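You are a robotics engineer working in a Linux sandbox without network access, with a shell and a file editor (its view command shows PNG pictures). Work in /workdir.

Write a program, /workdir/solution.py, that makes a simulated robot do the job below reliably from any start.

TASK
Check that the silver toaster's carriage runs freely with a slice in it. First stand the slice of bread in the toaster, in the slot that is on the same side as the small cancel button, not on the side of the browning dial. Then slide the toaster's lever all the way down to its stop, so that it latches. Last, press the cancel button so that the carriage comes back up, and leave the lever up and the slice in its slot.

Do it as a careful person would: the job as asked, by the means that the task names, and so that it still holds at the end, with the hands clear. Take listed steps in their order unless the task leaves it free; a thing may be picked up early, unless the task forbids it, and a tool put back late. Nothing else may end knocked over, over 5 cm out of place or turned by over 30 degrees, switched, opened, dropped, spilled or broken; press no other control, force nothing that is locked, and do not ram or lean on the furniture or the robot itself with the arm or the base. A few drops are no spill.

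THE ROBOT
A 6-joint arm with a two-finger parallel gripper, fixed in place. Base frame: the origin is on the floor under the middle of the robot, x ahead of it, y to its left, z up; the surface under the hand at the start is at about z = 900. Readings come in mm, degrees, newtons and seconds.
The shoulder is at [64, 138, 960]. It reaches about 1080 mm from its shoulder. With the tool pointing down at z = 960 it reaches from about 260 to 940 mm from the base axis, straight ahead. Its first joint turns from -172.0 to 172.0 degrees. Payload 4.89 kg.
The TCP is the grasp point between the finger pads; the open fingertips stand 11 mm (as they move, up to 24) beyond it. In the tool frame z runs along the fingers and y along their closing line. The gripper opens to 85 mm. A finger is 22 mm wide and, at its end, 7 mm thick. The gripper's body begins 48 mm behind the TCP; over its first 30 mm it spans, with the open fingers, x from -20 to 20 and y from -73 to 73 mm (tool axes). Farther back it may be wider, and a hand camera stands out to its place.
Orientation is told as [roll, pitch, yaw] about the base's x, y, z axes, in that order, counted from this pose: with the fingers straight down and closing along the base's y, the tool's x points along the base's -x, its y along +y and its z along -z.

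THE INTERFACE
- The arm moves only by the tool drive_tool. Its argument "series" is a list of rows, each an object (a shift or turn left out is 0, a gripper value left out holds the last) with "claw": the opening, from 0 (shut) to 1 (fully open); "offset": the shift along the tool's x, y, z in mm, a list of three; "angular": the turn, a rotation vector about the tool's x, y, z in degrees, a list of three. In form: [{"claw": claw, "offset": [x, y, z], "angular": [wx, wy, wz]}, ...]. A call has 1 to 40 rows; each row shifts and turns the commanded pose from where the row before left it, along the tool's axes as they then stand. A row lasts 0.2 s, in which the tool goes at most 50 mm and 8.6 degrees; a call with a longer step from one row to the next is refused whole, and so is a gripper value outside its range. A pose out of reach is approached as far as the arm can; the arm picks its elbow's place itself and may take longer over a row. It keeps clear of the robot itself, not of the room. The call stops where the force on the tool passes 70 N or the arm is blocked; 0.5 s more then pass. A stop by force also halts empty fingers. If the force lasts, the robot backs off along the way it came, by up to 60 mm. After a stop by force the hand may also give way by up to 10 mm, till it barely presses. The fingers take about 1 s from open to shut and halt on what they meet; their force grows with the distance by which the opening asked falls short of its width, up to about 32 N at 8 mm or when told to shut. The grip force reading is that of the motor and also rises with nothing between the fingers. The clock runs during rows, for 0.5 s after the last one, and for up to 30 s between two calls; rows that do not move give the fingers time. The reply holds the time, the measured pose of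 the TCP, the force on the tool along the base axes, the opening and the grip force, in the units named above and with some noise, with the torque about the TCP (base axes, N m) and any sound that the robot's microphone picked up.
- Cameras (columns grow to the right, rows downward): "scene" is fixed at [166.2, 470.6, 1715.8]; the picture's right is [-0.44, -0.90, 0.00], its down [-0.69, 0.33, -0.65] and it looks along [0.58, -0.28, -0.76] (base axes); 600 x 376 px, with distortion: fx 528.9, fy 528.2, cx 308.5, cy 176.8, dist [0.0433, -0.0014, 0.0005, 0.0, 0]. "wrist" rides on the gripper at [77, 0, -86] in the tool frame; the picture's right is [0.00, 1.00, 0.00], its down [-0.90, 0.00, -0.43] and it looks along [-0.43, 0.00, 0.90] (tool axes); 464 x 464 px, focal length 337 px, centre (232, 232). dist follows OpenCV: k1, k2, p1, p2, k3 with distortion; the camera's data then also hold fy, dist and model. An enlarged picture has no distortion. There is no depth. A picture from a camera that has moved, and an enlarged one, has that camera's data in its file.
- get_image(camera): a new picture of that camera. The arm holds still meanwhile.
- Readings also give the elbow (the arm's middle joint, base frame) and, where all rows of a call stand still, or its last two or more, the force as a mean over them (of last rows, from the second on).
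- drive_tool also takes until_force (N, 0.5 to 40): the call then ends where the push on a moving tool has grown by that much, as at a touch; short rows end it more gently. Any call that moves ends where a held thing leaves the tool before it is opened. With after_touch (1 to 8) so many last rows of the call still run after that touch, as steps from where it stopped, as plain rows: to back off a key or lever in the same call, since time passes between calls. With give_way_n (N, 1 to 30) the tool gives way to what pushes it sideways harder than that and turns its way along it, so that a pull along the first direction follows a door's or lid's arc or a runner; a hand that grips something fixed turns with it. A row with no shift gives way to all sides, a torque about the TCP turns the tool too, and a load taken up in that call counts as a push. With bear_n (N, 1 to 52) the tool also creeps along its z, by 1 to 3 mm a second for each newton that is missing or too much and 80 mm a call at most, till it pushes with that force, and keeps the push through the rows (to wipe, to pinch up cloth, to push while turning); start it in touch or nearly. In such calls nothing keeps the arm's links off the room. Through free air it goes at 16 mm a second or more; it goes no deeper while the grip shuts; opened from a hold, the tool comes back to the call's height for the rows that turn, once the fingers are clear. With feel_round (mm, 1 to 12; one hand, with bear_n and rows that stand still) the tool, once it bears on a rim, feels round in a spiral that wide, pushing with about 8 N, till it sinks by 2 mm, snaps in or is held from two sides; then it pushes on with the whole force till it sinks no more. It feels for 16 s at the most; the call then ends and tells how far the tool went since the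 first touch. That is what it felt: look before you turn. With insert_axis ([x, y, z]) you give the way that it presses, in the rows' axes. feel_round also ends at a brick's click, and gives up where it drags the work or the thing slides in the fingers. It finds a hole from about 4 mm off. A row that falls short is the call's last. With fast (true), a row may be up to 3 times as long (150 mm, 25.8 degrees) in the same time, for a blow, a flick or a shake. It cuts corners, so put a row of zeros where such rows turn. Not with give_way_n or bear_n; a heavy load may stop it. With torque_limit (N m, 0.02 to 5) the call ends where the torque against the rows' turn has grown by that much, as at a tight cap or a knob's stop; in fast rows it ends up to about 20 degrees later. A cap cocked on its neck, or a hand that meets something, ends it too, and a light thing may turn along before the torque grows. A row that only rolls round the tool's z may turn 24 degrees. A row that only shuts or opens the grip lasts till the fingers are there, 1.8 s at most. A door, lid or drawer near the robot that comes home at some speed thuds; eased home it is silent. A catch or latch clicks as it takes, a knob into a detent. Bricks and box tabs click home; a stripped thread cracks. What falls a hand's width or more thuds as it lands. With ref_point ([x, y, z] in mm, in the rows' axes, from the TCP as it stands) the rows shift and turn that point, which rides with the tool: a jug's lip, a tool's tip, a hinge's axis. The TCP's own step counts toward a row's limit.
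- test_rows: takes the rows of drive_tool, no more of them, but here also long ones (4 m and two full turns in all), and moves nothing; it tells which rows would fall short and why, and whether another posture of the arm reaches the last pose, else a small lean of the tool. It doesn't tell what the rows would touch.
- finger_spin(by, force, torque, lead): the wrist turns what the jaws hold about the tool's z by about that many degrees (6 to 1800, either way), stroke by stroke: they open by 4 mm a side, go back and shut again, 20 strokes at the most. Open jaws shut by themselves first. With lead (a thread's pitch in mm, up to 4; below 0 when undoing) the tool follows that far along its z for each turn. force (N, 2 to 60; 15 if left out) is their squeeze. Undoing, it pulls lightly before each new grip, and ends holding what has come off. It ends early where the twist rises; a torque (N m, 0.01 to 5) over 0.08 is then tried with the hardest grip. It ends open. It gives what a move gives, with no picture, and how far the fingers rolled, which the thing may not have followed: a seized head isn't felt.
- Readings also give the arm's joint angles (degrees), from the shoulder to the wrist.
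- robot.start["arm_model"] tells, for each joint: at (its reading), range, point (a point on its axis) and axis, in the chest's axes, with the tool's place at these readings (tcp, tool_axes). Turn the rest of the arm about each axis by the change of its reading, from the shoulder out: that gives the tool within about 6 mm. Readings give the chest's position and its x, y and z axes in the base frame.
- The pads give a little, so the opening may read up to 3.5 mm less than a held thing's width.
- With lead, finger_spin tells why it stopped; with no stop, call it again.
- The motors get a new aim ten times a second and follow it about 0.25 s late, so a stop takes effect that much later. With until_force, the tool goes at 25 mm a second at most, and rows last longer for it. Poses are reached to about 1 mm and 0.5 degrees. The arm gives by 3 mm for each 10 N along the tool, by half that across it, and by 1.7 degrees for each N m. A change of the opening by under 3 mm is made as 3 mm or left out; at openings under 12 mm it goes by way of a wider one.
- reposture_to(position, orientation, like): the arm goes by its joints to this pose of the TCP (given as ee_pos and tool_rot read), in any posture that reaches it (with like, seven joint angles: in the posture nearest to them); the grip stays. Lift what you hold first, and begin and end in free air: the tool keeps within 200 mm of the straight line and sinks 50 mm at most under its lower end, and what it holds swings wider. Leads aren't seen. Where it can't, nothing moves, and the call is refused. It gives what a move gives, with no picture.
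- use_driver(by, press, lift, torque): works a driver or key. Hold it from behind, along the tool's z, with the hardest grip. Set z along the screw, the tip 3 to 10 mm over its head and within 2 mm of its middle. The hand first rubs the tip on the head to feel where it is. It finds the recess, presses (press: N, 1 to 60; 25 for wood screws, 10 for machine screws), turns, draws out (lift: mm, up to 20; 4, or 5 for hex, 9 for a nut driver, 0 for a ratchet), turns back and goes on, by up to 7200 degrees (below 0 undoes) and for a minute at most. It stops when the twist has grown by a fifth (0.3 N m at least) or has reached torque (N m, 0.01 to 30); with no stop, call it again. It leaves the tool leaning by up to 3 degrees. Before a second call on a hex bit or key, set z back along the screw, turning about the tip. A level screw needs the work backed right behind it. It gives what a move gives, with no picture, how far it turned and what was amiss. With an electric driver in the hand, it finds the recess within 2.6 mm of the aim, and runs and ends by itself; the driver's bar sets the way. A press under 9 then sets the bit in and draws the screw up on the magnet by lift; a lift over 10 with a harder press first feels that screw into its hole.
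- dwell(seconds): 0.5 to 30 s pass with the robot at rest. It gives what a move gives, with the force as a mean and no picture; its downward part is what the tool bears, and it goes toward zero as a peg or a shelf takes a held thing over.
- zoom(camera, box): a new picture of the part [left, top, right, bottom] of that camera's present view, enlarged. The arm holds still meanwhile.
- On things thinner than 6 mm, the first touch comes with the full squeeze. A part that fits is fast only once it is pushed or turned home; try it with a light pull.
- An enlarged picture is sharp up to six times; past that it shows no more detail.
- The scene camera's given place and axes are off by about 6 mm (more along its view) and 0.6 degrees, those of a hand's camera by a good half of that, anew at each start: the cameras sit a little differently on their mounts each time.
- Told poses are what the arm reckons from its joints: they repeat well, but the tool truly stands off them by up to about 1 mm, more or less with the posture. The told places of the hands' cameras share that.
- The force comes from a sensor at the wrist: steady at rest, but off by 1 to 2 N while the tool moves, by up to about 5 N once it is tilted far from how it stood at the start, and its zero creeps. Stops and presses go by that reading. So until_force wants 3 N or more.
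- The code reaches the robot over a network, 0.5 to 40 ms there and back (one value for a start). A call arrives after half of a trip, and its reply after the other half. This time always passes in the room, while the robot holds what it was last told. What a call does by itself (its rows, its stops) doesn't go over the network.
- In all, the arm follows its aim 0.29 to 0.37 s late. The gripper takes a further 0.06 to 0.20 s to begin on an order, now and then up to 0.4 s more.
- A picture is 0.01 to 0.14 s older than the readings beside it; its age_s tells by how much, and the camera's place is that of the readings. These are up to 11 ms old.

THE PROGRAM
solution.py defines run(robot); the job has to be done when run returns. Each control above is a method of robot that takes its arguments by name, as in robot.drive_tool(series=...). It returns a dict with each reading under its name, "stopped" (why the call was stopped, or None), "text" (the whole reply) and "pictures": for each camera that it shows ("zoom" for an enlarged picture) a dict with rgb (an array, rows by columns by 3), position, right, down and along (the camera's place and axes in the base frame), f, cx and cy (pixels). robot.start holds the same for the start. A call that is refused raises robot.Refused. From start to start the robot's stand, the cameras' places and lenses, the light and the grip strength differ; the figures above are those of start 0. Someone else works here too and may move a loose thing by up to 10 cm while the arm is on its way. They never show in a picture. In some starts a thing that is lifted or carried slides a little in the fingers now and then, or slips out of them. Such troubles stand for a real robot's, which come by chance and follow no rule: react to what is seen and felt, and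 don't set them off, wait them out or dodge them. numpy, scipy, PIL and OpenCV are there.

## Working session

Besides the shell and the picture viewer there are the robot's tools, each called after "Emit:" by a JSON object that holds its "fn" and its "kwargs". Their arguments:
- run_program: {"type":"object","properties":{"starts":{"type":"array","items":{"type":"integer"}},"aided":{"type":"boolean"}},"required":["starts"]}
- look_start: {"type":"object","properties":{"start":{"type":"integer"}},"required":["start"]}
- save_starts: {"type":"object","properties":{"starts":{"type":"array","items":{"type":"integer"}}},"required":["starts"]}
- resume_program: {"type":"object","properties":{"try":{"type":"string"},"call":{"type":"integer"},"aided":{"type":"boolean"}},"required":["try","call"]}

Start 0 reads:
time_s: 0.0
ee_pos: [367.5, 125.4, 1296.3]
tool_rot: [-0.1, 0.1, 0.0]
contact_force: [0.0, 0.0, 0.0]
moment: [0.0, 0.0, 0.0]
grip_width: 85.1
grasp_force: 0.0
joint angles: [-1.6, -19.9, 0.0, 82.8, 62.8, 90.1, -1.6]
elbow: [-85.1, 11.1, 1360.0]
chest position: [-0.0, 0.2, 960.0]
chest axes: [[1.0, 0.0, 0.0], [0.0, 1.0, 0.0], [0.0, 0.0, 1.0]]
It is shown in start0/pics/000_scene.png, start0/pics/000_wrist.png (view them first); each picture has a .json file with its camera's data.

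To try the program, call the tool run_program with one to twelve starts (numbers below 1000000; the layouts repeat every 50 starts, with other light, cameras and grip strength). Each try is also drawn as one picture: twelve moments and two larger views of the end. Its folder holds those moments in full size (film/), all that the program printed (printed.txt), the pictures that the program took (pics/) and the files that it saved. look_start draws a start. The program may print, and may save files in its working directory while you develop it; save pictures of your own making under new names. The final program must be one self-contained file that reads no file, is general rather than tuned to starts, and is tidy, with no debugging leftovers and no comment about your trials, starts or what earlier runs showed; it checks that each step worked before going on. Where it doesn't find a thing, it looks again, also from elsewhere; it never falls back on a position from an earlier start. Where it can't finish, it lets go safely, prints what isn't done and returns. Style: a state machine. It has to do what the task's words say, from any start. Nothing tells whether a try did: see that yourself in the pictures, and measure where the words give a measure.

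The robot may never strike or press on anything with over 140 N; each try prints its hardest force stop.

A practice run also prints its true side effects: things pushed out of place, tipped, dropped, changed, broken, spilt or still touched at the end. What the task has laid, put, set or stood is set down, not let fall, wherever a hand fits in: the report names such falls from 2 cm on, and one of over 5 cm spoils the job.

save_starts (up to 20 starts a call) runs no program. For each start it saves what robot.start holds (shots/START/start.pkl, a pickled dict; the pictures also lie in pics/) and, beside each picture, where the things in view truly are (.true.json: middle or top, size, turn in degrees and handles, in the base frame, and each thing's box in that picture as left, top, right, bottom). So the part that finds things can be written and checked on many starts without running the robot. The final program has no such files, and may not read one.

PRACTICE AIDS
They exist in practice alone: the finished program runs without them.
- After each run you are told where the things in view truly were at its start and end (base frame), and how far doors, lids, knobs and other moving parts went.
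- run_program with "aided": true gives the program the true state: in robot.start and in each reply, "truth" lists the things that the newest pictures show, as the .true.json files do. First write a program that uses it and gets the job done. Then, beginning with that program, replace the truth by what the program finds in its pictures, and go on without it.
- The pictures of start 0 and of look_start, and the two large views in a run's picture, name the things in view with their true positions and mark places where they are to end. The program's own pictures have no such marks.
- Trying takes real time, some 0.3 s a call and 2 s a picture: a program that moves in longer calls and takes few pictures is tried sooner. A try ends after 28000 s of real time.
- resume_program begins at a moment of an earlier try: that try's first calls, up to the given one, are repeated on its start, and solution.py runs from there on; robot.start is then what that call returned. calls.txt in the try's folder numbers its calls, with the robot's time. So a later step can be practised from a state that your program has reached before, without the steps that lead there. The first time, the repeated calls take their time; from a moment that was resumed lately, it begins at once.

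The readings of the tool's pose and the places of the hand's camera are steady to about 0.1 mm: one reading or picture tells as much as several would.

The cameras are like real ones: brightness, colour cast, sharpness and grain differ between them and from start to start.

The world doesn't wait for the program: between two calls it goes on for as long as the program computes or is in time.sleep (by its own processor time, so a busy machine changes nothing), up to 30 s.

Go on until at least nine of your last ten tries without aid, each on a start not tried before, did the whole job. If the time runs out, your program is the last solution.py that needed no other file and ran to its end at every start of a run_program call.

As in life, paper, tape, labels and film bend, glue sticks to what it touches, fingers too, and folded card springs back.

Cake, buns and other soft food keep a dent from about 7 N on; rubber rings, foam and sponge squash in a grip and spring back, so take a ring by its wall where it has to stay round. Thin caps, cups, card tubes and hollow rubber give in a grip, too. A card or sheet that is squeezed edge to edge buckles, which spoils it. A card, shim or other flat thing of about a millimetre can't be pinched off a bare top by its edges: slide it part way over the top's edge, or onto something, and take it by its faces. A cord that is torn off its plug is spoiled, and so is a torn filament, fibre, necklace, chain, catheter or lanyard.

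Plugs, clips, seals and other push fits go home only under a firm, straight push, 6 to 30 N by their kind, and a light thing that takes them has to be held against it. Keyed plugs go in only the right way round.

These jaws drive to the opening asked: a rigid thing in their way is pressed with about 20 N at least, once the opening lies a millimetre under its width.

```bash
cd /workdir; ls -laR . | head -50; cat start0/pics/*.json
```

```text
.:
total 16
drwxr-xr-x  4 agent agent 4096 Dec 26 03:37 .
drwxr-xr-x 22 root  root  4096 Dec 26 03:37 ..
drwxr-xr-x  2 agent agent 4096 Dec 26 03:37 pics
drwxr-xr-x  3 agent agent 4096 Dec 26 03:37 start0

./pics:
total 8
drwxr-xr-x 2 agent agent 4096 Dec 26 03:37 .
drwxr-xr-x 4 agent agent 4096 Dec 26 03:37 ..

./start0:
total 12
drwxr-xr-x 3 agent agent 4096 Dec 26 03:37 .
drwxr-xr-x 4 agent agent 4096 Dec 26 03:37 ..
drwxr-xr-x 2 agent agent 4096 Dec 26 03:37 pics

./start0/pics:
total 636
drwxr-xr-x 2 agent agent   4096 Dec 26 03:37 .
drwxr-xr-x 3 agent agent   4096 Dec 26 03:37 ..
-rw-r--r-- 1 agent agent    272 Jan  1  1970 000_scene.json
-rw-r--r-- 1 agent agent 340861 Jan  1  1970 000_scene.png
-rw-r--r-- 1 agent agent    192 Jan  1  1970 000_wrist.json
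-rw-r--r-- 1 agent agent 286869 Jan  1  1970 000_wrist.png
{"position": [166.2, 470.6, 1715.8], "right": [-0.4375, -0.8992, 0.0], "down": [-0.6859, 0.3337, -0.6467], "along": [0.5815, -0.2829, -0.7628], "f": 528.9, "cx": 308.5, "cy": 176.8, "fy": 528.2, "dist": [0.0433, -0.0014, 0.0005, 0.0, 0], "model": "radial", "age_s": 0.049}{"position": [290.5, 125.8, 1381.2], "right": [0.0002, 1.0, -0.0003], "down": [0.9032, -0.0, 0.4293], "along": [0.4293, -0.0004, -0.9032], "f": 337.4, "cx": 232.0, "cy": 232.0, "age_s": 0.043}
```

View /workdir/start0/pics/000_scene.png

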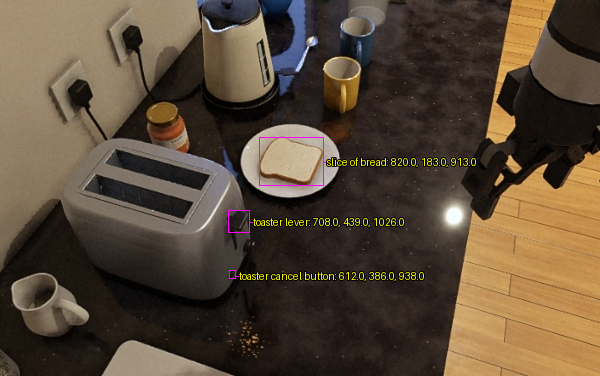

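View /workdir/start0/pics/000_wrist.png

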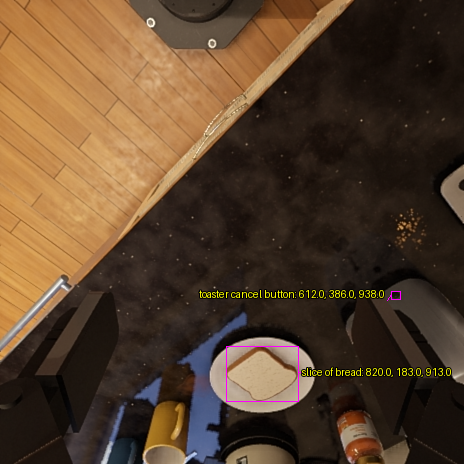

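Emit:
{"fn": "save_starts", "kwargs": {"starts": [0,1,2,3,4,5,6,7,8,9,10,11,12,13,14,15,16,17,18,19]}}

```text
shots/0: start.pkl, pics/000_scene.true.json, pics/000_wrist.true.json
shots/1: start.pkl, pics/000_scene.true.json, pics/000_wrist.true.json
shots/2: start.pkl, pics/000_scene.true.json, pics/000_wrist.true.json
shots/3: start.pkl, pics/000_scene.true.json, pics/000_wrist.true.json
shots/4: start.pkl, pics/000_scene.true.json, pics/000_wrist.true.json
shots/5: start.pkl, pics/000_scene.true.json, pics/000_wrist.true.json
shots/6: start.pkl, pics/000_scene.true.json, pics/000_wrist.true.json
shots/7: start.pkl, pics/000_scene.true.json, pics/000_wrist.true.json
shots/8: start.pkl, pics/000_scene.true.json, pics/000_wrist.true.json
shots/9: start.pkl, pics/000_scene.true.json, pics/000_wrist.true.json
shots/10: start.pkl, pics/000_scene.true.json, pics/000_wrist.true.json
shots/11: start.pkl, pics/000_scene.true.json, pics/000_wrist.true.json
shots/12: start.pkl, pics/000_scene.true.json, pics/000_wrist.true.json
shots/13: start.pkl, pics/000_scene.true.json, pics/000_wrist.true.json
shots/14: start.pkl, pics/000_scene.true.json, pics/000_wrist.true.json
shots/15: start.pkl, pics/000_scene.true.json, pics/000_wrist.true.json
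shots/16: start.pkl, pics/000_scene.true.json, pics/000_wrist.true.json
shots/17: start.pkl, pics/000_scene.true.json, pics/000_wrist.true.json
shots/18: start.pkl, pics/000_scene.true.json, pics/000_wrist.true.json
shots/19: start.pkl, pics/000_scene.true.json, pics/000_wrist.true.json
```

```bash
cd /workdir; nproc; free -g; python3 -V; pip list 2>/dev/null; which gcc g++ cc
```

```text
2
               total        used        free      shared  buff/cache   available
Mem:               3           0           3           0           0           3
Swap:              0           0           0
Python 3.13.15which: no gcc in (/usr/local/sbin:/usr/local/bin:/usr/sbin:/usr/bin:/sbin:/bin)
which: no g++ in (/usr/local/sbin:/usr/local/bin:/usr/sbin:/usr/bin:/sbin:/bin)
which: no cc in (/usr/local/sbin:/usr/local/bin:/usr/sbin:/usr/bin:/sbin:/bin)
```

Emit:
{"fn": "save_starts", "kwargs": {"starts": [20,21,22,23,24,25,26,27,28,29,30,31,32,33,34,35,36,37,38,39]}}

```text
shots/20: start.pkl, pics/000_scene.true.json, pics/000_wrist.true.json
shots/21: start.pkl, pics/000_scene.true.json, pics/000_wrist.true.json
shots/22: start.pkl, pics/000_scene.true.json, pics/000_wrist.true.json
shots/23: start.pkl, pics/000_scene.true.json, pics/000_wrist.true.json
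shots/24: start.pkl, pics/000_scene.true.json, pics/000_wrist.true.json
shots/25: start.pkl, pics/000_scene.true.json, pics/000_wrist.true.json
shots/26: start.pkl, pics/000_scene.true.json, pics/000_wrist.true.json
shots/27: start.pkl, pics/000_scene.true.json, pics/000_wrist.true.json
shots/28: start.pkl, pics/000_scene.true.json, pics/000_wrist.true.json
shots/29: start.pkl, pics/000_scene.true.json, pics/000_wrist.true.json
shots/30: start.pkl, pics/000_scene.true.json, pics/000_wrist.true.json
shots/31: start.pkl, pics/000_scene.true.json, pics/000_wrist.true.json
shots/32: start.pkl, pics/000_scene.true.json, pics/000_wrist.true.json
shots/33: start.pkl, pics/000_scene.true.json, pics/000_wrist.true.json
shots/34: start.pkl, pics/000_scene.true.json, pics/000_wrist.true.json
shots/35: start.pkl, pics/000_scene.true.json, pics/000_wrist.true.json
shots/36: start.pkl, pics/000_scene.true.json, pics/000_wrist.true.json
shots/37: start.pkl, pics/000_scene.true.json, pics/000_wrist.true.json
shots/38: start.pkl, pics/000_scene.true.json, pics/000_wrist.true.json
shots/39: start.pkl, pics/000_scene.true.json, pics/000_wrist.true.json
```

```bash
cd /workdir; python3 -c "
import numpy,scipy,cv2,PIL;print(numpy.__version__,scipy.__version__,cv2.__version__,PIL.__version__)
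import pickle
d=pickle.load(open('shots/0/start.pkl','rb'))
for k,v in d.items():
    if k=='pictures':
        for c,p in v.items(): print(c,{a:(b if a!='rgb' else b.shape) for a,b in p.items()})
    else: print(k,repr(v))
"; ls -R shots/0; cat shots/0/pics/*.true.json; python3 -c "import matplotlib"; python3 -c "import torch";python3 -c "import sklearn"; python3 -c "import numba"
```

```text
2.3.5 1.16.1 4.12.0 12.3.0
stopped None
text 'time_s: 0.0\nee_pos: [367.5, 125.4, 1296.3]\ntool_rot: [-0.1, 0.1, 0.0]\ncontact_force: [0.0, 0.0, 0.0]\nmoment: [0.0, 0.0, 0.0]\ngrip_width: 85.1\ngrasp_force: 0.0\njoint angles: [-1.6, -19.9, 0.0, 82.8, 62.8, 90.1, -1.6]\nelbow: [-85.1, 11.1, 1360.0]\nchest position: [-0.0, 0.2, 960.0]\nchest axes: [[1.0, 0.0, 0.0], [0.0, 1.0, 0.0], [0.0, 0.0, 1.0]]'
time_s 0.0
ee_pos [367.5, 125.4, 1296.3]
tool_rot [-0.1, 0.1, 0.0]
contact_force [0.0, 0.0, 0.0]
moment [0.0, 0.0, 0.0]
grip_width 85.1
grasp_force 0.0
joint angles [-1.6, -19.9, 0.0, 82.8, 62.8, 90.1, -1.6]
elbow [-85.1, 11.1, 1360.0]
chest position [-0.0, 0.2, 960.0]
chest axes [[1.0, 0.0, 0.0], [0.0, 1.0, 0.0], [0.0, 0.0, 1.0]]
scene {'position': array([ 166.2,  470.6, 1715.8]), 'right': array([-0.4375, -0.8992,  0.    ]), 'down': array([-0.6859,  0.3337, -0.6467]), 'along': array([ 0.5815, -0.2829, -0.7628]), 'f': 528.9, 'cx': 308.5, 'cy': 176.8, 'fy': 528.2, 'dist': array([ 0.0433, -0.0014,  0.0005,  0.    ,  0.    ]), 'model': 'radial', 'age_s': 0.049, 'rgb': (376, 600, 3)}
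wrist {'position': array([ 290.5,  125.8, 1381.2]), 'right': array([ 2.e-04,  1.e+00, -3.e-04]), 'down': array([ 0.9032, -0.    ,  0.4293]), 'along': array([ 4.293e-01, -4.000e-04, -9.032e-01]), 'f': 337.4, 'cx': 232.0, 'cy': 232.0, 'age_s': 0.043, 'rgb': (464, 464, 3)}
arm_model {'at': [-1.58, -19.91, 0.0, 82.77, 62.78, 90.07, -1.56], 'range': [[-170.0, 170.0], [-95.0, 112.0], [0.0, 0.0], [2.0, 164.0], [-66.0, 273.0], [-170.0, 170.0], [-175.0, 175.0]], 'point': [[60.0, 0.0, 0.0], [63.8, 137.9, 0.0], [63.8, 137.9, 0.0], [-84.5, 11.0, 399.6], [264.2, 1.4, 578.4], [267.7, 128.3, 578.4], [367.5, 125.5, 478.3]], 'axis': [[0.0, 0.0, 1.0], [0.0275, 0.9996, 0.0], [0.0, 0.0, 0.0], [0.0275, 0.9996, 0.0], [-0.0275, -0.9996, 0.0], [-0.9996, 0.0275, 0.0014], [-0.0014, -0.0012, -1.0]], 'slides': [False, False, False, False, False, False, False], 'tcp': [367.3, 125.3, 336.2], 'tool_axes': [[-1.0, 0.0004, 0.0014], [0.0004, 1.0, -0.0012], [-0.0014, -0.0012, -1.0]]}
shots/0:
pics
start.pkl

shots/0/pics:
000_scene.json
000_scene.png
000_scene.true.json
000_wrist.json
000_wrist.png
000_wrist.true.json
{"time_s": 0.0, "things": [{"name": "slice of bread", "centre": [820.0, 183.0, 913.0], "corners": [[816.0, 114.0, 909.0], [888.0, 180.0, 910.0], [821.0, 251.0, 913.0], [751.0, 176.0, 917.0]], "top_z": 919.0, "box": [259, 137, 323, 185]}, {"name": "toaster lever", "centre": [708.0, 439.0, 1026.0], "handles": [[624.0, 355.0, 1063.0]], "moves": "slides", "axis": [0.0, 0.0, -1.0], "now": -0.0, "shut_open": [0.0, 76.0], "box": [228, 210, 249, 232]}, {"name": "toaster cancel button", "centre": [612.0, 386.0, 938.0], "handles": [[611.0, 384.0, 938.0]], "moves": "slides", "axis": [0.71, 0.71, 0.0], "now": -0.0, "shut_open": [0.0, 2.0], "box": [229, 270, 235, 278]}]}{"time_s": 0.0, "things": [{"name":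 "slice of bread", "centre": [820.0, 183.0, 913.0], "corners": [[816.0, 114.0, 909.0], [888.0, 180.0, 910.0], [821.0, 251.0, 913.0], [751.0, 176.0, 917.0]], "top_z": 919.0, "box": [226, 346, 298, 401]}, {"name": "toaster lever", "centre": [708.0, 439.0, 1026.0], "handles": [[624.0, 355.0, 1063.0]], "moves": "slides", "axis": [0.0, 0.0, -1.0], "now": -0.0, "shut_open": [0.0, 76.0]}, {"name": "toaster cancel button", "centre": [612.0, 386.0, 938.0], "handles": [[611.0, 384.0, 938.0]], "moves": "slides", "axis": [0.71, 0.71, 0.0], "now": -0.0, "shut_open": [0.0, 2.0], "box": [391, 291, 400, 299]}]}Traceback (most recent call last):
  File "<string>", line 1, in <module>
    import matplotlib
ModuleNotFoundError: No module named 'matplotlib'
Traceback (most recent call last):
  File "<string>", line 1, in <module>
    import torch
ModuleNotFoundError: No module named 'torch'
Traceback (most recent call last):
  File "<string>", line 1, in <module>
    import sklearn
ModuleNotFoundError: No module named 'sklearn'
Traceback (most recent call last):
  File "<string>", line 1, in <module>
    import numba
ModuleNotFoundError: No module named 'numba'
```

Emit:
{"fn": "save_starts", "kwargs": {"starts": [40,41,42,43,44,45,46,47,48,49]}}

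```text
shots/40: start.pkl, pics/000_scene.true.json, pics/000_wrist.true.json
shots/41: start.pkl, pics/000_scene.true.json, pics/000_wrist.true.json
shots/42: start.pkl, pics/000_scene.true.json, pics/000_wrist.true.json
shots/43: start.pkl, pics/000_scene.true.json, pics/000_wrist.true.json
shots/44: start.pkl, pics/000_scene.true.json, pics/000_wrist.true.json
shots/45: start.pkl, pics/000_scene.true.json, pics/000_wrist.true.json
shots/46: start.pkl, pics/000_scene.true.json, pics/000_wrist.true.json
shots/47: start.pkl, pics/000_scene.true.json, pics/000_wrist.true.json
shots/48: start.pkl, pics/000_scene.true.json, pics/000_wrist.true.json
shots/49: start.pkl, pics/000_scene.true.json, pics/000_wrist.true.json
```

```bash
cd /workdir; mkdir -p dev; cat > dev/sheet.py <<'E'
import pickle,numpy as np,cv2,sys
def sheet(ims,cols,name,scale=1):
    h=max(i.shape[0] for i in ims);w=max(i.shape[1] for i in ims)
    rows=(len(ims)+cols-1)//cols
    o=np.zeros((rows*h,cols*w,3),np.uint8)
    for k,i in enumerate(ims):
        o[k//cols*h:k//cols*h+i.shape[0],k%cols*w:k%cols*w+i.shape[1]]=i
    if scale!=1:o=cv2.resize(o,None,fx=scale,fy=scale,interpolation=cv2.INTER_AREA if scale<1 else cv2.INTER_CUBIC)
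    cv2.imwrite(name,o[:,:,::-1])
if __name__=='__main__':
    for a in range(0,40,12):
        ims=[]
        for s in range(a,min(a+12,40)):
            d=pickle.load(open(f'shots/{s}/start.pkl','rb'))
            im=d['pictures']['scene']['rgb'].copy()
            cv2.putText(im,str(s),(5,20),0,0.7,(0,255,0),2)
            ims.append(im)
        sheet(ims,3,f'dev/scene{a}.png')
E
python3 dev/sheet.py
```

```text
(no output)
```

View /workdir/dev/scene0.png

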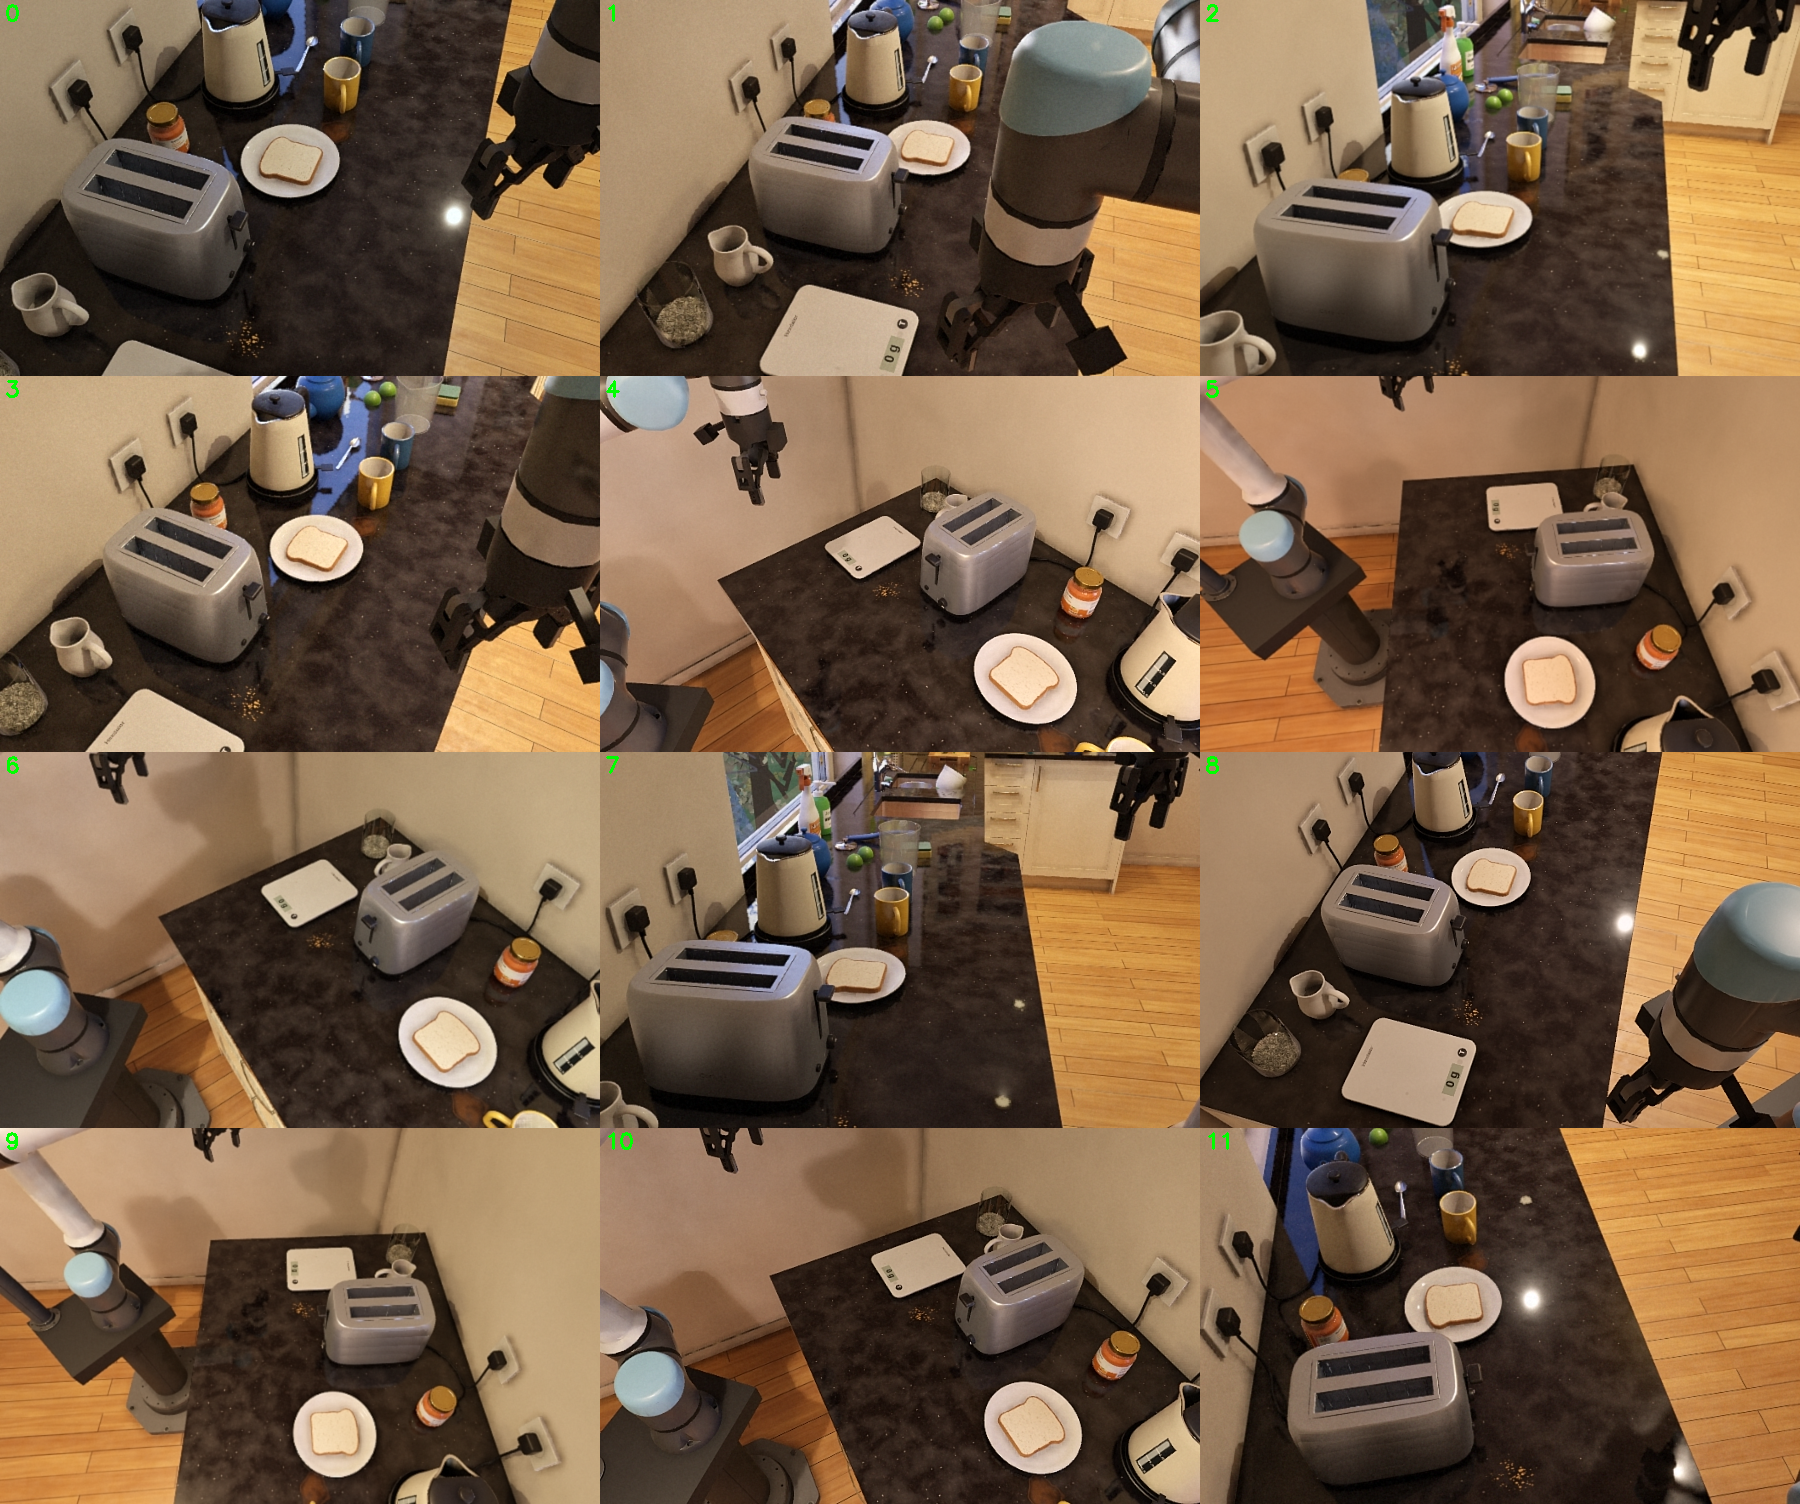

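```bash
cd /workdir; cat > dev/tab.py <<'E'
import json,pickle,numpy as np
np.set_printoptions(precision=0,suppress=True,linewidth=200)
for s in range(50):
    d=pickle.load(open(f'shots/{s}/start.pkl','rb'))
    T={}
    for c in('wrist','scene'):
        for t in json.load(open(f'shots/{s}/pics/000_{c}.true.json'))['things']:T[t['name']]=t
    b=T.get('slice of bread');l=T.get('toaster lever');k=T.get('toaster cancel button')
    o=f'{s:2d} ee {np.array(d["ee_pos"])} {np.array(d["tool_rot"])} '
    if l:
        c=np.array(l['centre']);h=np.array(l['handles'][0]);u=(h-c)[:2];L=np.linalg.norm(u);u/=L;v=np.array([-u[1],u[0]])
        rel=lambda p:np.array([(np.array(p)-h)[:2]@u,(np.array(p)-h)[:2]@v,p[2]])
        o+=f'lever {h} ang {np.degrees(np.arctan2(u[1],u[0])):.0f} L {L:.0f} {l["shut_open"][1]} '
        if k:o+=f'btn {rel(k["handles"][0])} '
        if b:
            C=np.array(b['corners']);e=C[1]-C[0];e2=C[2]-C[1]
            o+=f'bread {np.array(b["centre"])} rel {rel(b["centre"])} top {b["top_z"]} a {np.degrees(np.arctan2(e[:2]@v,e[:2]@u))%90:.0f} {np.linalg.norm(e):.0f}x{np.linalg.norm(e2):.0f}'
    print(o,[k for k in T if k not in('slice of bread','toaster lever','toaster cancel button')])
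E
python3 dev/tab.py
```

```text
 0 ee [ 368.  125. 1296.] [-0.  0.  0.] lever [ 624.  355. 1063.] ang -135 L 119 76.0 btn [-11. -30. 938.] bread [820. 183. 913.] rel [-17. 260. 913.] top 919.0 a 88 98x98 []
 1 ee [ 268.  401. 1252.] [ 0. -0.  0.] lever [ 694.  284. 1063.] ang -135 L 120 76.0 btn [-12. -30. 938.] bread [890. 112. 913.] rel [-15. 260. 913.] top 919.0 a 87 96x98 ['kitchen scale tare button', 'kitchen scale']
 2 ee [ 386.   39. 1332.] [ 0. -0.  0.] lever [ 624.  284. 1063.] ang -135 L 120 76.0 btn [-12. -30. 938.] bread [820. 112. 913.] rel [-15. 260. 913.] top 919.0 a 87 97x98 []
 3 ee [ 345.  178. 1321.] [0. 0. 0.] lever [ 694.  355. 1063.] ang -135 L 119 76.0 btn [-11. -30. 938.] bread [891. 183. 913.] rel [-18. 261. 913.] top 919.0 a 88 97x97 []
 4 ee [ 340.  315. 1230.] [0. 0. 0.] lever [ 659.  320. 1063.] ang -135 L 119 76.0 btn [-11. -30. 938.] bread [855. 148. 913.] rel [-17. 260. 913.] top 919.0 a 87 97x98 ['kitchen scale tare button', 'kitchen scale']
 5 ee [ 225.  417. 1251.] [0. 0. 0.] lever [ 624.  355. 1063.] ang -135 L 119 76.0 btn [-11. -30. 938.] bread [820. 183. 913.] rel [-17. 260. 913.] top 919.0 a 87 97x98 ['kitchen scale tare button', 'kitchen scale']
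 6 ee [ 218.  321. 1312.] [ 0. -0.  0.] lever [ 694.  284. 1063.] ang -135 L 120 76.0 btn [-12. -30. 938.] bread [890. 112. 913.] rel [-15. 260. 913.] top 919.0 a 87 96x98 []
 7 ee [ 445. -165. 1270.] [0. 0. 0.] lever [ 624.  284. 1063.] ang -135 L 119 76.0 btn [-12. -30. 938.] bread [820. 112. 913.] rel [-17. 260. 913.] top 919.0 a 87 97x98 []
 8 ee [ 201.  332. 1311.] [ 0. -0.  0.] lever [ 694.  355. 1063.] ang -135 L 119 76.0 btn [-11. -30. 938.] bread [890. 183. 913.] rel [-17. 260. 913.] top 919.0 a 87 96x97 []
 9 ee [ 195.  441. 1241.] [ 0. -0.  0.] lever [ 659.  320. 1063.] ang -135 L 119 76.0 btn [-11. -30. 938.] bread [855. 148. 913.] rel [-17. 260. 913.] top 919.0 a 87 97x98 ['kitchen scale tare button']
10 ee [ 183.  342. 1340.] [0. 0. 0.] lever [ 624.  355. 1063.] ang -135 L 119 76.0 btn [-11. -30. 938.] bread [820. 183. 913.] rel [-17. 260. 913.] top 919.0 a 87 97x98 []
11 ee [ 382.  -72. 1289.] [0. 0. 0.] lever [ 694.  284. 1063.] ang -135 L 120 76.0 bread [890. 112. 913.] rel [-15. 260. 913.] top 919.0 a 87 96x98 []
12 ee [ 266.  392. 1250.] [0. 0. 0.] lever [ 624.  284. 1063.] ang -135 L 120 76.0 btn [-12. -30. 938.] bread [820. 112. 913.] rel [-15. 260. 913.] top 919.0 a 87 97x98 ['kitchen scale tare button', 'kitchen scale']
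13 ee [ 416.  200. 1276.] [0. 0. 0.] lever [ 694.  355. 1063.] ang -135 L 119 76.0 bread [890. 183. 913.] rel [-17. 260. 913.] top 919.0 a 87 96x97 ['kitchen scale tare button']
14 ee [ 424.  -90. 1334.] [0. 0. 0.] lever [ 659.  320. 1063.] ang -135 L 119 76.0 btn [-11. -30. 938.] bread [855. 148. 913.] rel [-17. 260. 913.] top 919.0 a 87 97x98 []
15 ee [ 469.   70. 1277.] [ 0. -0.  0.] lever [ 624.  355. 1063.] ang -135 L 119 76.0 btn [-11. -30. 938.] bread [820. 183. 913.] rel [-17. 260. 913.] top 919.0 a 87 97x98 []
16 ee [ 182.  343. 1278.] [ 0. -0.  0.] lever [ 694.  284. 1063.] ang -135 L 119 76.0 btn [-12. -30. 938.] bread [891. 112. 913.] rel [-18. 261. 913.] top 919.0 a 87 96x97 []
17 ee [ 331.  201. 1263.] [-0.  0. -0.] lever [ 624.  284. 1063.] ang -135 L 120 76.0 btn [-12. -30. 938.] bread [820. 112. 913.] rel [-15. 260. 913.] top 919.0 a 87 97x98 ['kitchen scale tare button']
18 ee [ 277.  271. 1330.] [0. 0. 0.] lever [ 694.  355. 1063.] ang -135 L 119 76.0 btn [-11. -30. 938.] bread [890. 183. 913.] rel [-17. 260. 913.] top 919.0 a 87 96x97 []
19 ee [ 442. -172. 1255.] [0. 0. 0.] lever [ 659.  320. 1063.] ang -135 L 119 76.0 bread [855. 148. 913.] rel [-17. 260. 913.] top 919.0 a 87 97x98 []
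20 ee [ 184.  342. 1327.] [-0.  0.  0.] lever [ 624.  355. 1063.] ang -135 L 119 76.0 btn [-11. -30. 938.] bread [820. 183. 913.] rel [-17. 260. 913.] top 919.0 a 87 97x98 []
21 ee [ 235.  309. 1305.] [0. 0. 0.] lever [ 694.  284. 1063.] ang -135 L 119 76.0 btn [-12. -30. 938.] bread [891. 112. 913.] rel [-18. 261. 913.] top 919.0 a 87 96x97 []
22 ee [ 190.  407. 1210.] [0. 0. 0.] lever [ 624.  284. 1063.] ang -135 L 120 76.0 btn [-12. -30. 938.] bread [820. 112. 913.] rel [-15. 260. 913.] top 919.0 a 87 97x98 ['kitchen scale tare button', 'kitchen scale']
23 ee [ 386.  -37. 1297.] [0. 0. 0.] lever [ 694.  355. 1063.] ang -135 L 119 76.0 btn [-11. -30. 938.] bread [891. 183. 913.] rel [-18. 261. 913.] top 919.0 a 88 97x97 []
24 ee [ 296.  252. 1281.] [0. 0. 0.] lever [ 659.  320. 1063.] ang -135 L 119 76.0 btn [-11. -30. 938.] bread [855. 148. 913.] rel [-17. 260. 913.] top 919.0 a 87 97x98 ['kitchen scale tare button']
25 ee [ 484. -111. 1235.] [0. 0. 0.] lever [ 624.  355. 1063.] ang -135 L 119 76.0 btn [-11. -30. 938.] bread [820. 183. 913.] rel [-17. 260. 913.] top 919.0 a 87 97x98 []
26 ee [ 194.  336. 1319.] [-0.  0.  0.] lever [ 694.  284. 1063.] ang -135 L 120 76.0 btn [-12. -30. 938.] bread [890. 112. 913.] rel [-15. 260. 913.] top 919.0 a 87 96x98 []
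27 ee [ 385.   46. 1239.] [0. 0. 0.] lever [ 624.  284. 1063.] ang -135 L 119 76.0 btn [-12. -30. 938.] bread [820. 112. 913.] rel [-17. 260. 913.] top 919.0 a 87 97x98 []
28 ee [ 387.   32. 1292.] [0. 0. 0.] lever [ 694.  355. 1063.] ang -135 L 119 76.0 btn [-11. -30. 938.] bread [891. 183. 913.] rel [-18. 261. 913.] top 919.0 a 88 97x97 []
29 ee [ 263.  285. 1309.] [0. 0. 0.] lever [ 659.  320. 1063.] ang -135 L 119 76.0 btn [-11. -30. 938.] bread [855. 148. 913.] rel [-17. 260. 913.] top 919.0 a 87 97x98 []
30 ee [ 276.  335. 1240.] [0. 0. 0.] lever [ 624.  355. 1063.] ang -135 L 119 76.0 btn [-11. -30. 938.] bread [820. 183. 913.] rel [-17. 260. 913.] top 919.0 a 87 97x98 ['kitchen scale tare button', 'kitchen scale']
31 ee [ 291.  256. 1318.] [0. 0. 0.] lever [ 694.  284. 1063.] ang -135 L 120 76.0 btn [-12. -30. 938.] bread [890. 112. 913.] rel [-15. 260. 913.] top 919.0 a 87 96x98 []
32 ee [ 454.  -66. 1287.] [0. 0. 0.] lever [ 624.  284. 1063.] ang -135 L 120 76.0 btn [-12. -30. 938.] bread [820. 112. 913.] rel [-15. 260. 913.] top 919.0 a 87 97x98 []
33 ee [ 387.  -28. 1293.] [0. 0. 0.] lever [ 694.  355. 1063.] ang -135 L 119 76.0 btn [-11. -30. 938.] bread [891. 183. 913.] rel [-18. 261. 913.] top 919.0 a 88 97x97 []
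34 ee [ 296.  251. 1338.] [0. 0. 0.] lever [ 659.  320. 1063.] ang -135 L 119 76.0 btn [-11. -30. 938.] bread [855. 148. 913.] rel [-17. 260. 913.] top 919.0 a 87 97x98 []
35 ee [ 276.  272. 1304.] [0. 0. 0.] lever [ 694.  284. 1063.] ang -135 L 120 76.0 btn [-12. -30. 938.] bread [890. 112. 913.] rel [-15. 260. 913.] top 919.0 a 87 96x98 []
36 ee [ 206.  329. 1284.] [0. 0. 0.] lever [ 624.  284. 1063.] ang -135 L 119 76.0 btn [-12. -30. 938.] bread [820. 112. 913.] rel [-17. 260. 913.] top 919.0 a 87 97x98 ['kitchen scale tare button']
37 ee [ 377.  -92. 1313.] [ 0. -0.  0.] lever [ 694.  355. 1063.] ang -135 L 119 76.0 bread [890. 183. 913.] rel [-17. 260. 913.] top 919.0 a 87 96x97 []
38 ee [ 381.  -73. 1291.] [ 0. -0.  0.] lever [ 659.  320. 1063.] ang -135 L 119 76.0 btn [-11. -30. 938.] bread [855. 148. 913.] rel [-17. 260. 913.] top 919.0 a 87 97x98 ['left toaster slot']
39 ee [ 334.  198. 1324.] [0. 0. 0.] lever [ 694.  355. 1063.] ang -135 L 119 76.0 btn [-11. -30. 938.] bread [891. 183. 913.] rel [-18. 261. 913.] top 919.0 a 88 97x97 []
40 ee [ 375. -101. 1294.] [0. 0. 0.] lever [ 659.  320. 1063.] ang -135 L 119 76.0 bread [855. 148. 913.] rel [-17. 260. 913.] top 919.0 a 87 97x98 []
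41 ee [ 508.   61. 1253.] [0. 0. 0.] lever [ 694.  355. 1063.] ang -135 L 119 76.0 btn [-11. -30. 938.] bread [890. 183. 913.] rel [-17. 260. 913.] top 919.0 a 87 96x97 []
42 ee [ 244.  302. 1310.] [-0.  0.  0.] lever [ 659.  320. 1063.] ang -135 L 119 76.0 btn [-11. -30. 938.] bread [855. 148. 913.] rel [-17. 260. 913.] top 919.0 a 87 97x98 []
43 ee [ 264.  285. 1338.] [0. 0. 0.] lever [ 659.  320. 1063.] ang -135 L 119 76.0 btn [-11. -30. 938.] bread [855. 148. 913.] rel [-17. 260. 913.] top 919.0 a 87 97x98 []
44 ee [ 388.  -16. 1315.] [-0. -0.  0.] lever [ 659.  320. 1063.] ang -135 L 119 76.0 btn [-11. -30. 938.] bread [855. 148. 913.] rel [-17. 260. 913.] top 919.0 a 87 97x98 []
45 ee [ 322.  217. 1281.] [0. 0. 0.] lever [ 659.  320. 1063.] ang -135 L 119 76.0 btn [-11. -30. 938.] bread [855. 148. 913.] rel [-17. 260. 913.] top 919.0 a 87 97x98 ['kitchen scale tare button']
46 ee [ 437.   85. 1322.] [ 0.  0. -0.] lever [ 659.  320. 1063.] ang -135 L 119 76.0 btn [-11. -30. 938.] bread [855. 148. 913.] rel [-17. 260. 913.] top 919.0 a 87 97x98 []
47 ee [ 474.   24. 1237.] [ 0. -0.  0.] lever [ 659.  320. 1063.] ang -135 L 119 76.0 btn [-11. -30. 938.] bread [855. 148. 913.] rel [-17. 260. 913.] top 919.0 a 87 97x98 []
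48 ee [ 466.   82. 1255.] [-0. -0.  0.] lever [ 659.  320. 1063.] ang -135 L 119 76.0 btn [-11. -30. 938.] bread [855. 148. 913.] rel [-17. 260. 913.] top 919.0 a 87 97x98 ['toaster browning dial']
49 ee [ 436.  188. 1245.] [ 0. -0.  0.] lever [ 659.  320. 1063.] ang -135 L 119 76.0 btn [-11. -30. 938.] bread [855. 148. 913.] rel [-17. 260. 913.] top 919.0 a 87 97x98 ['kitchen scale tare button', 'toaster browning dial']
```

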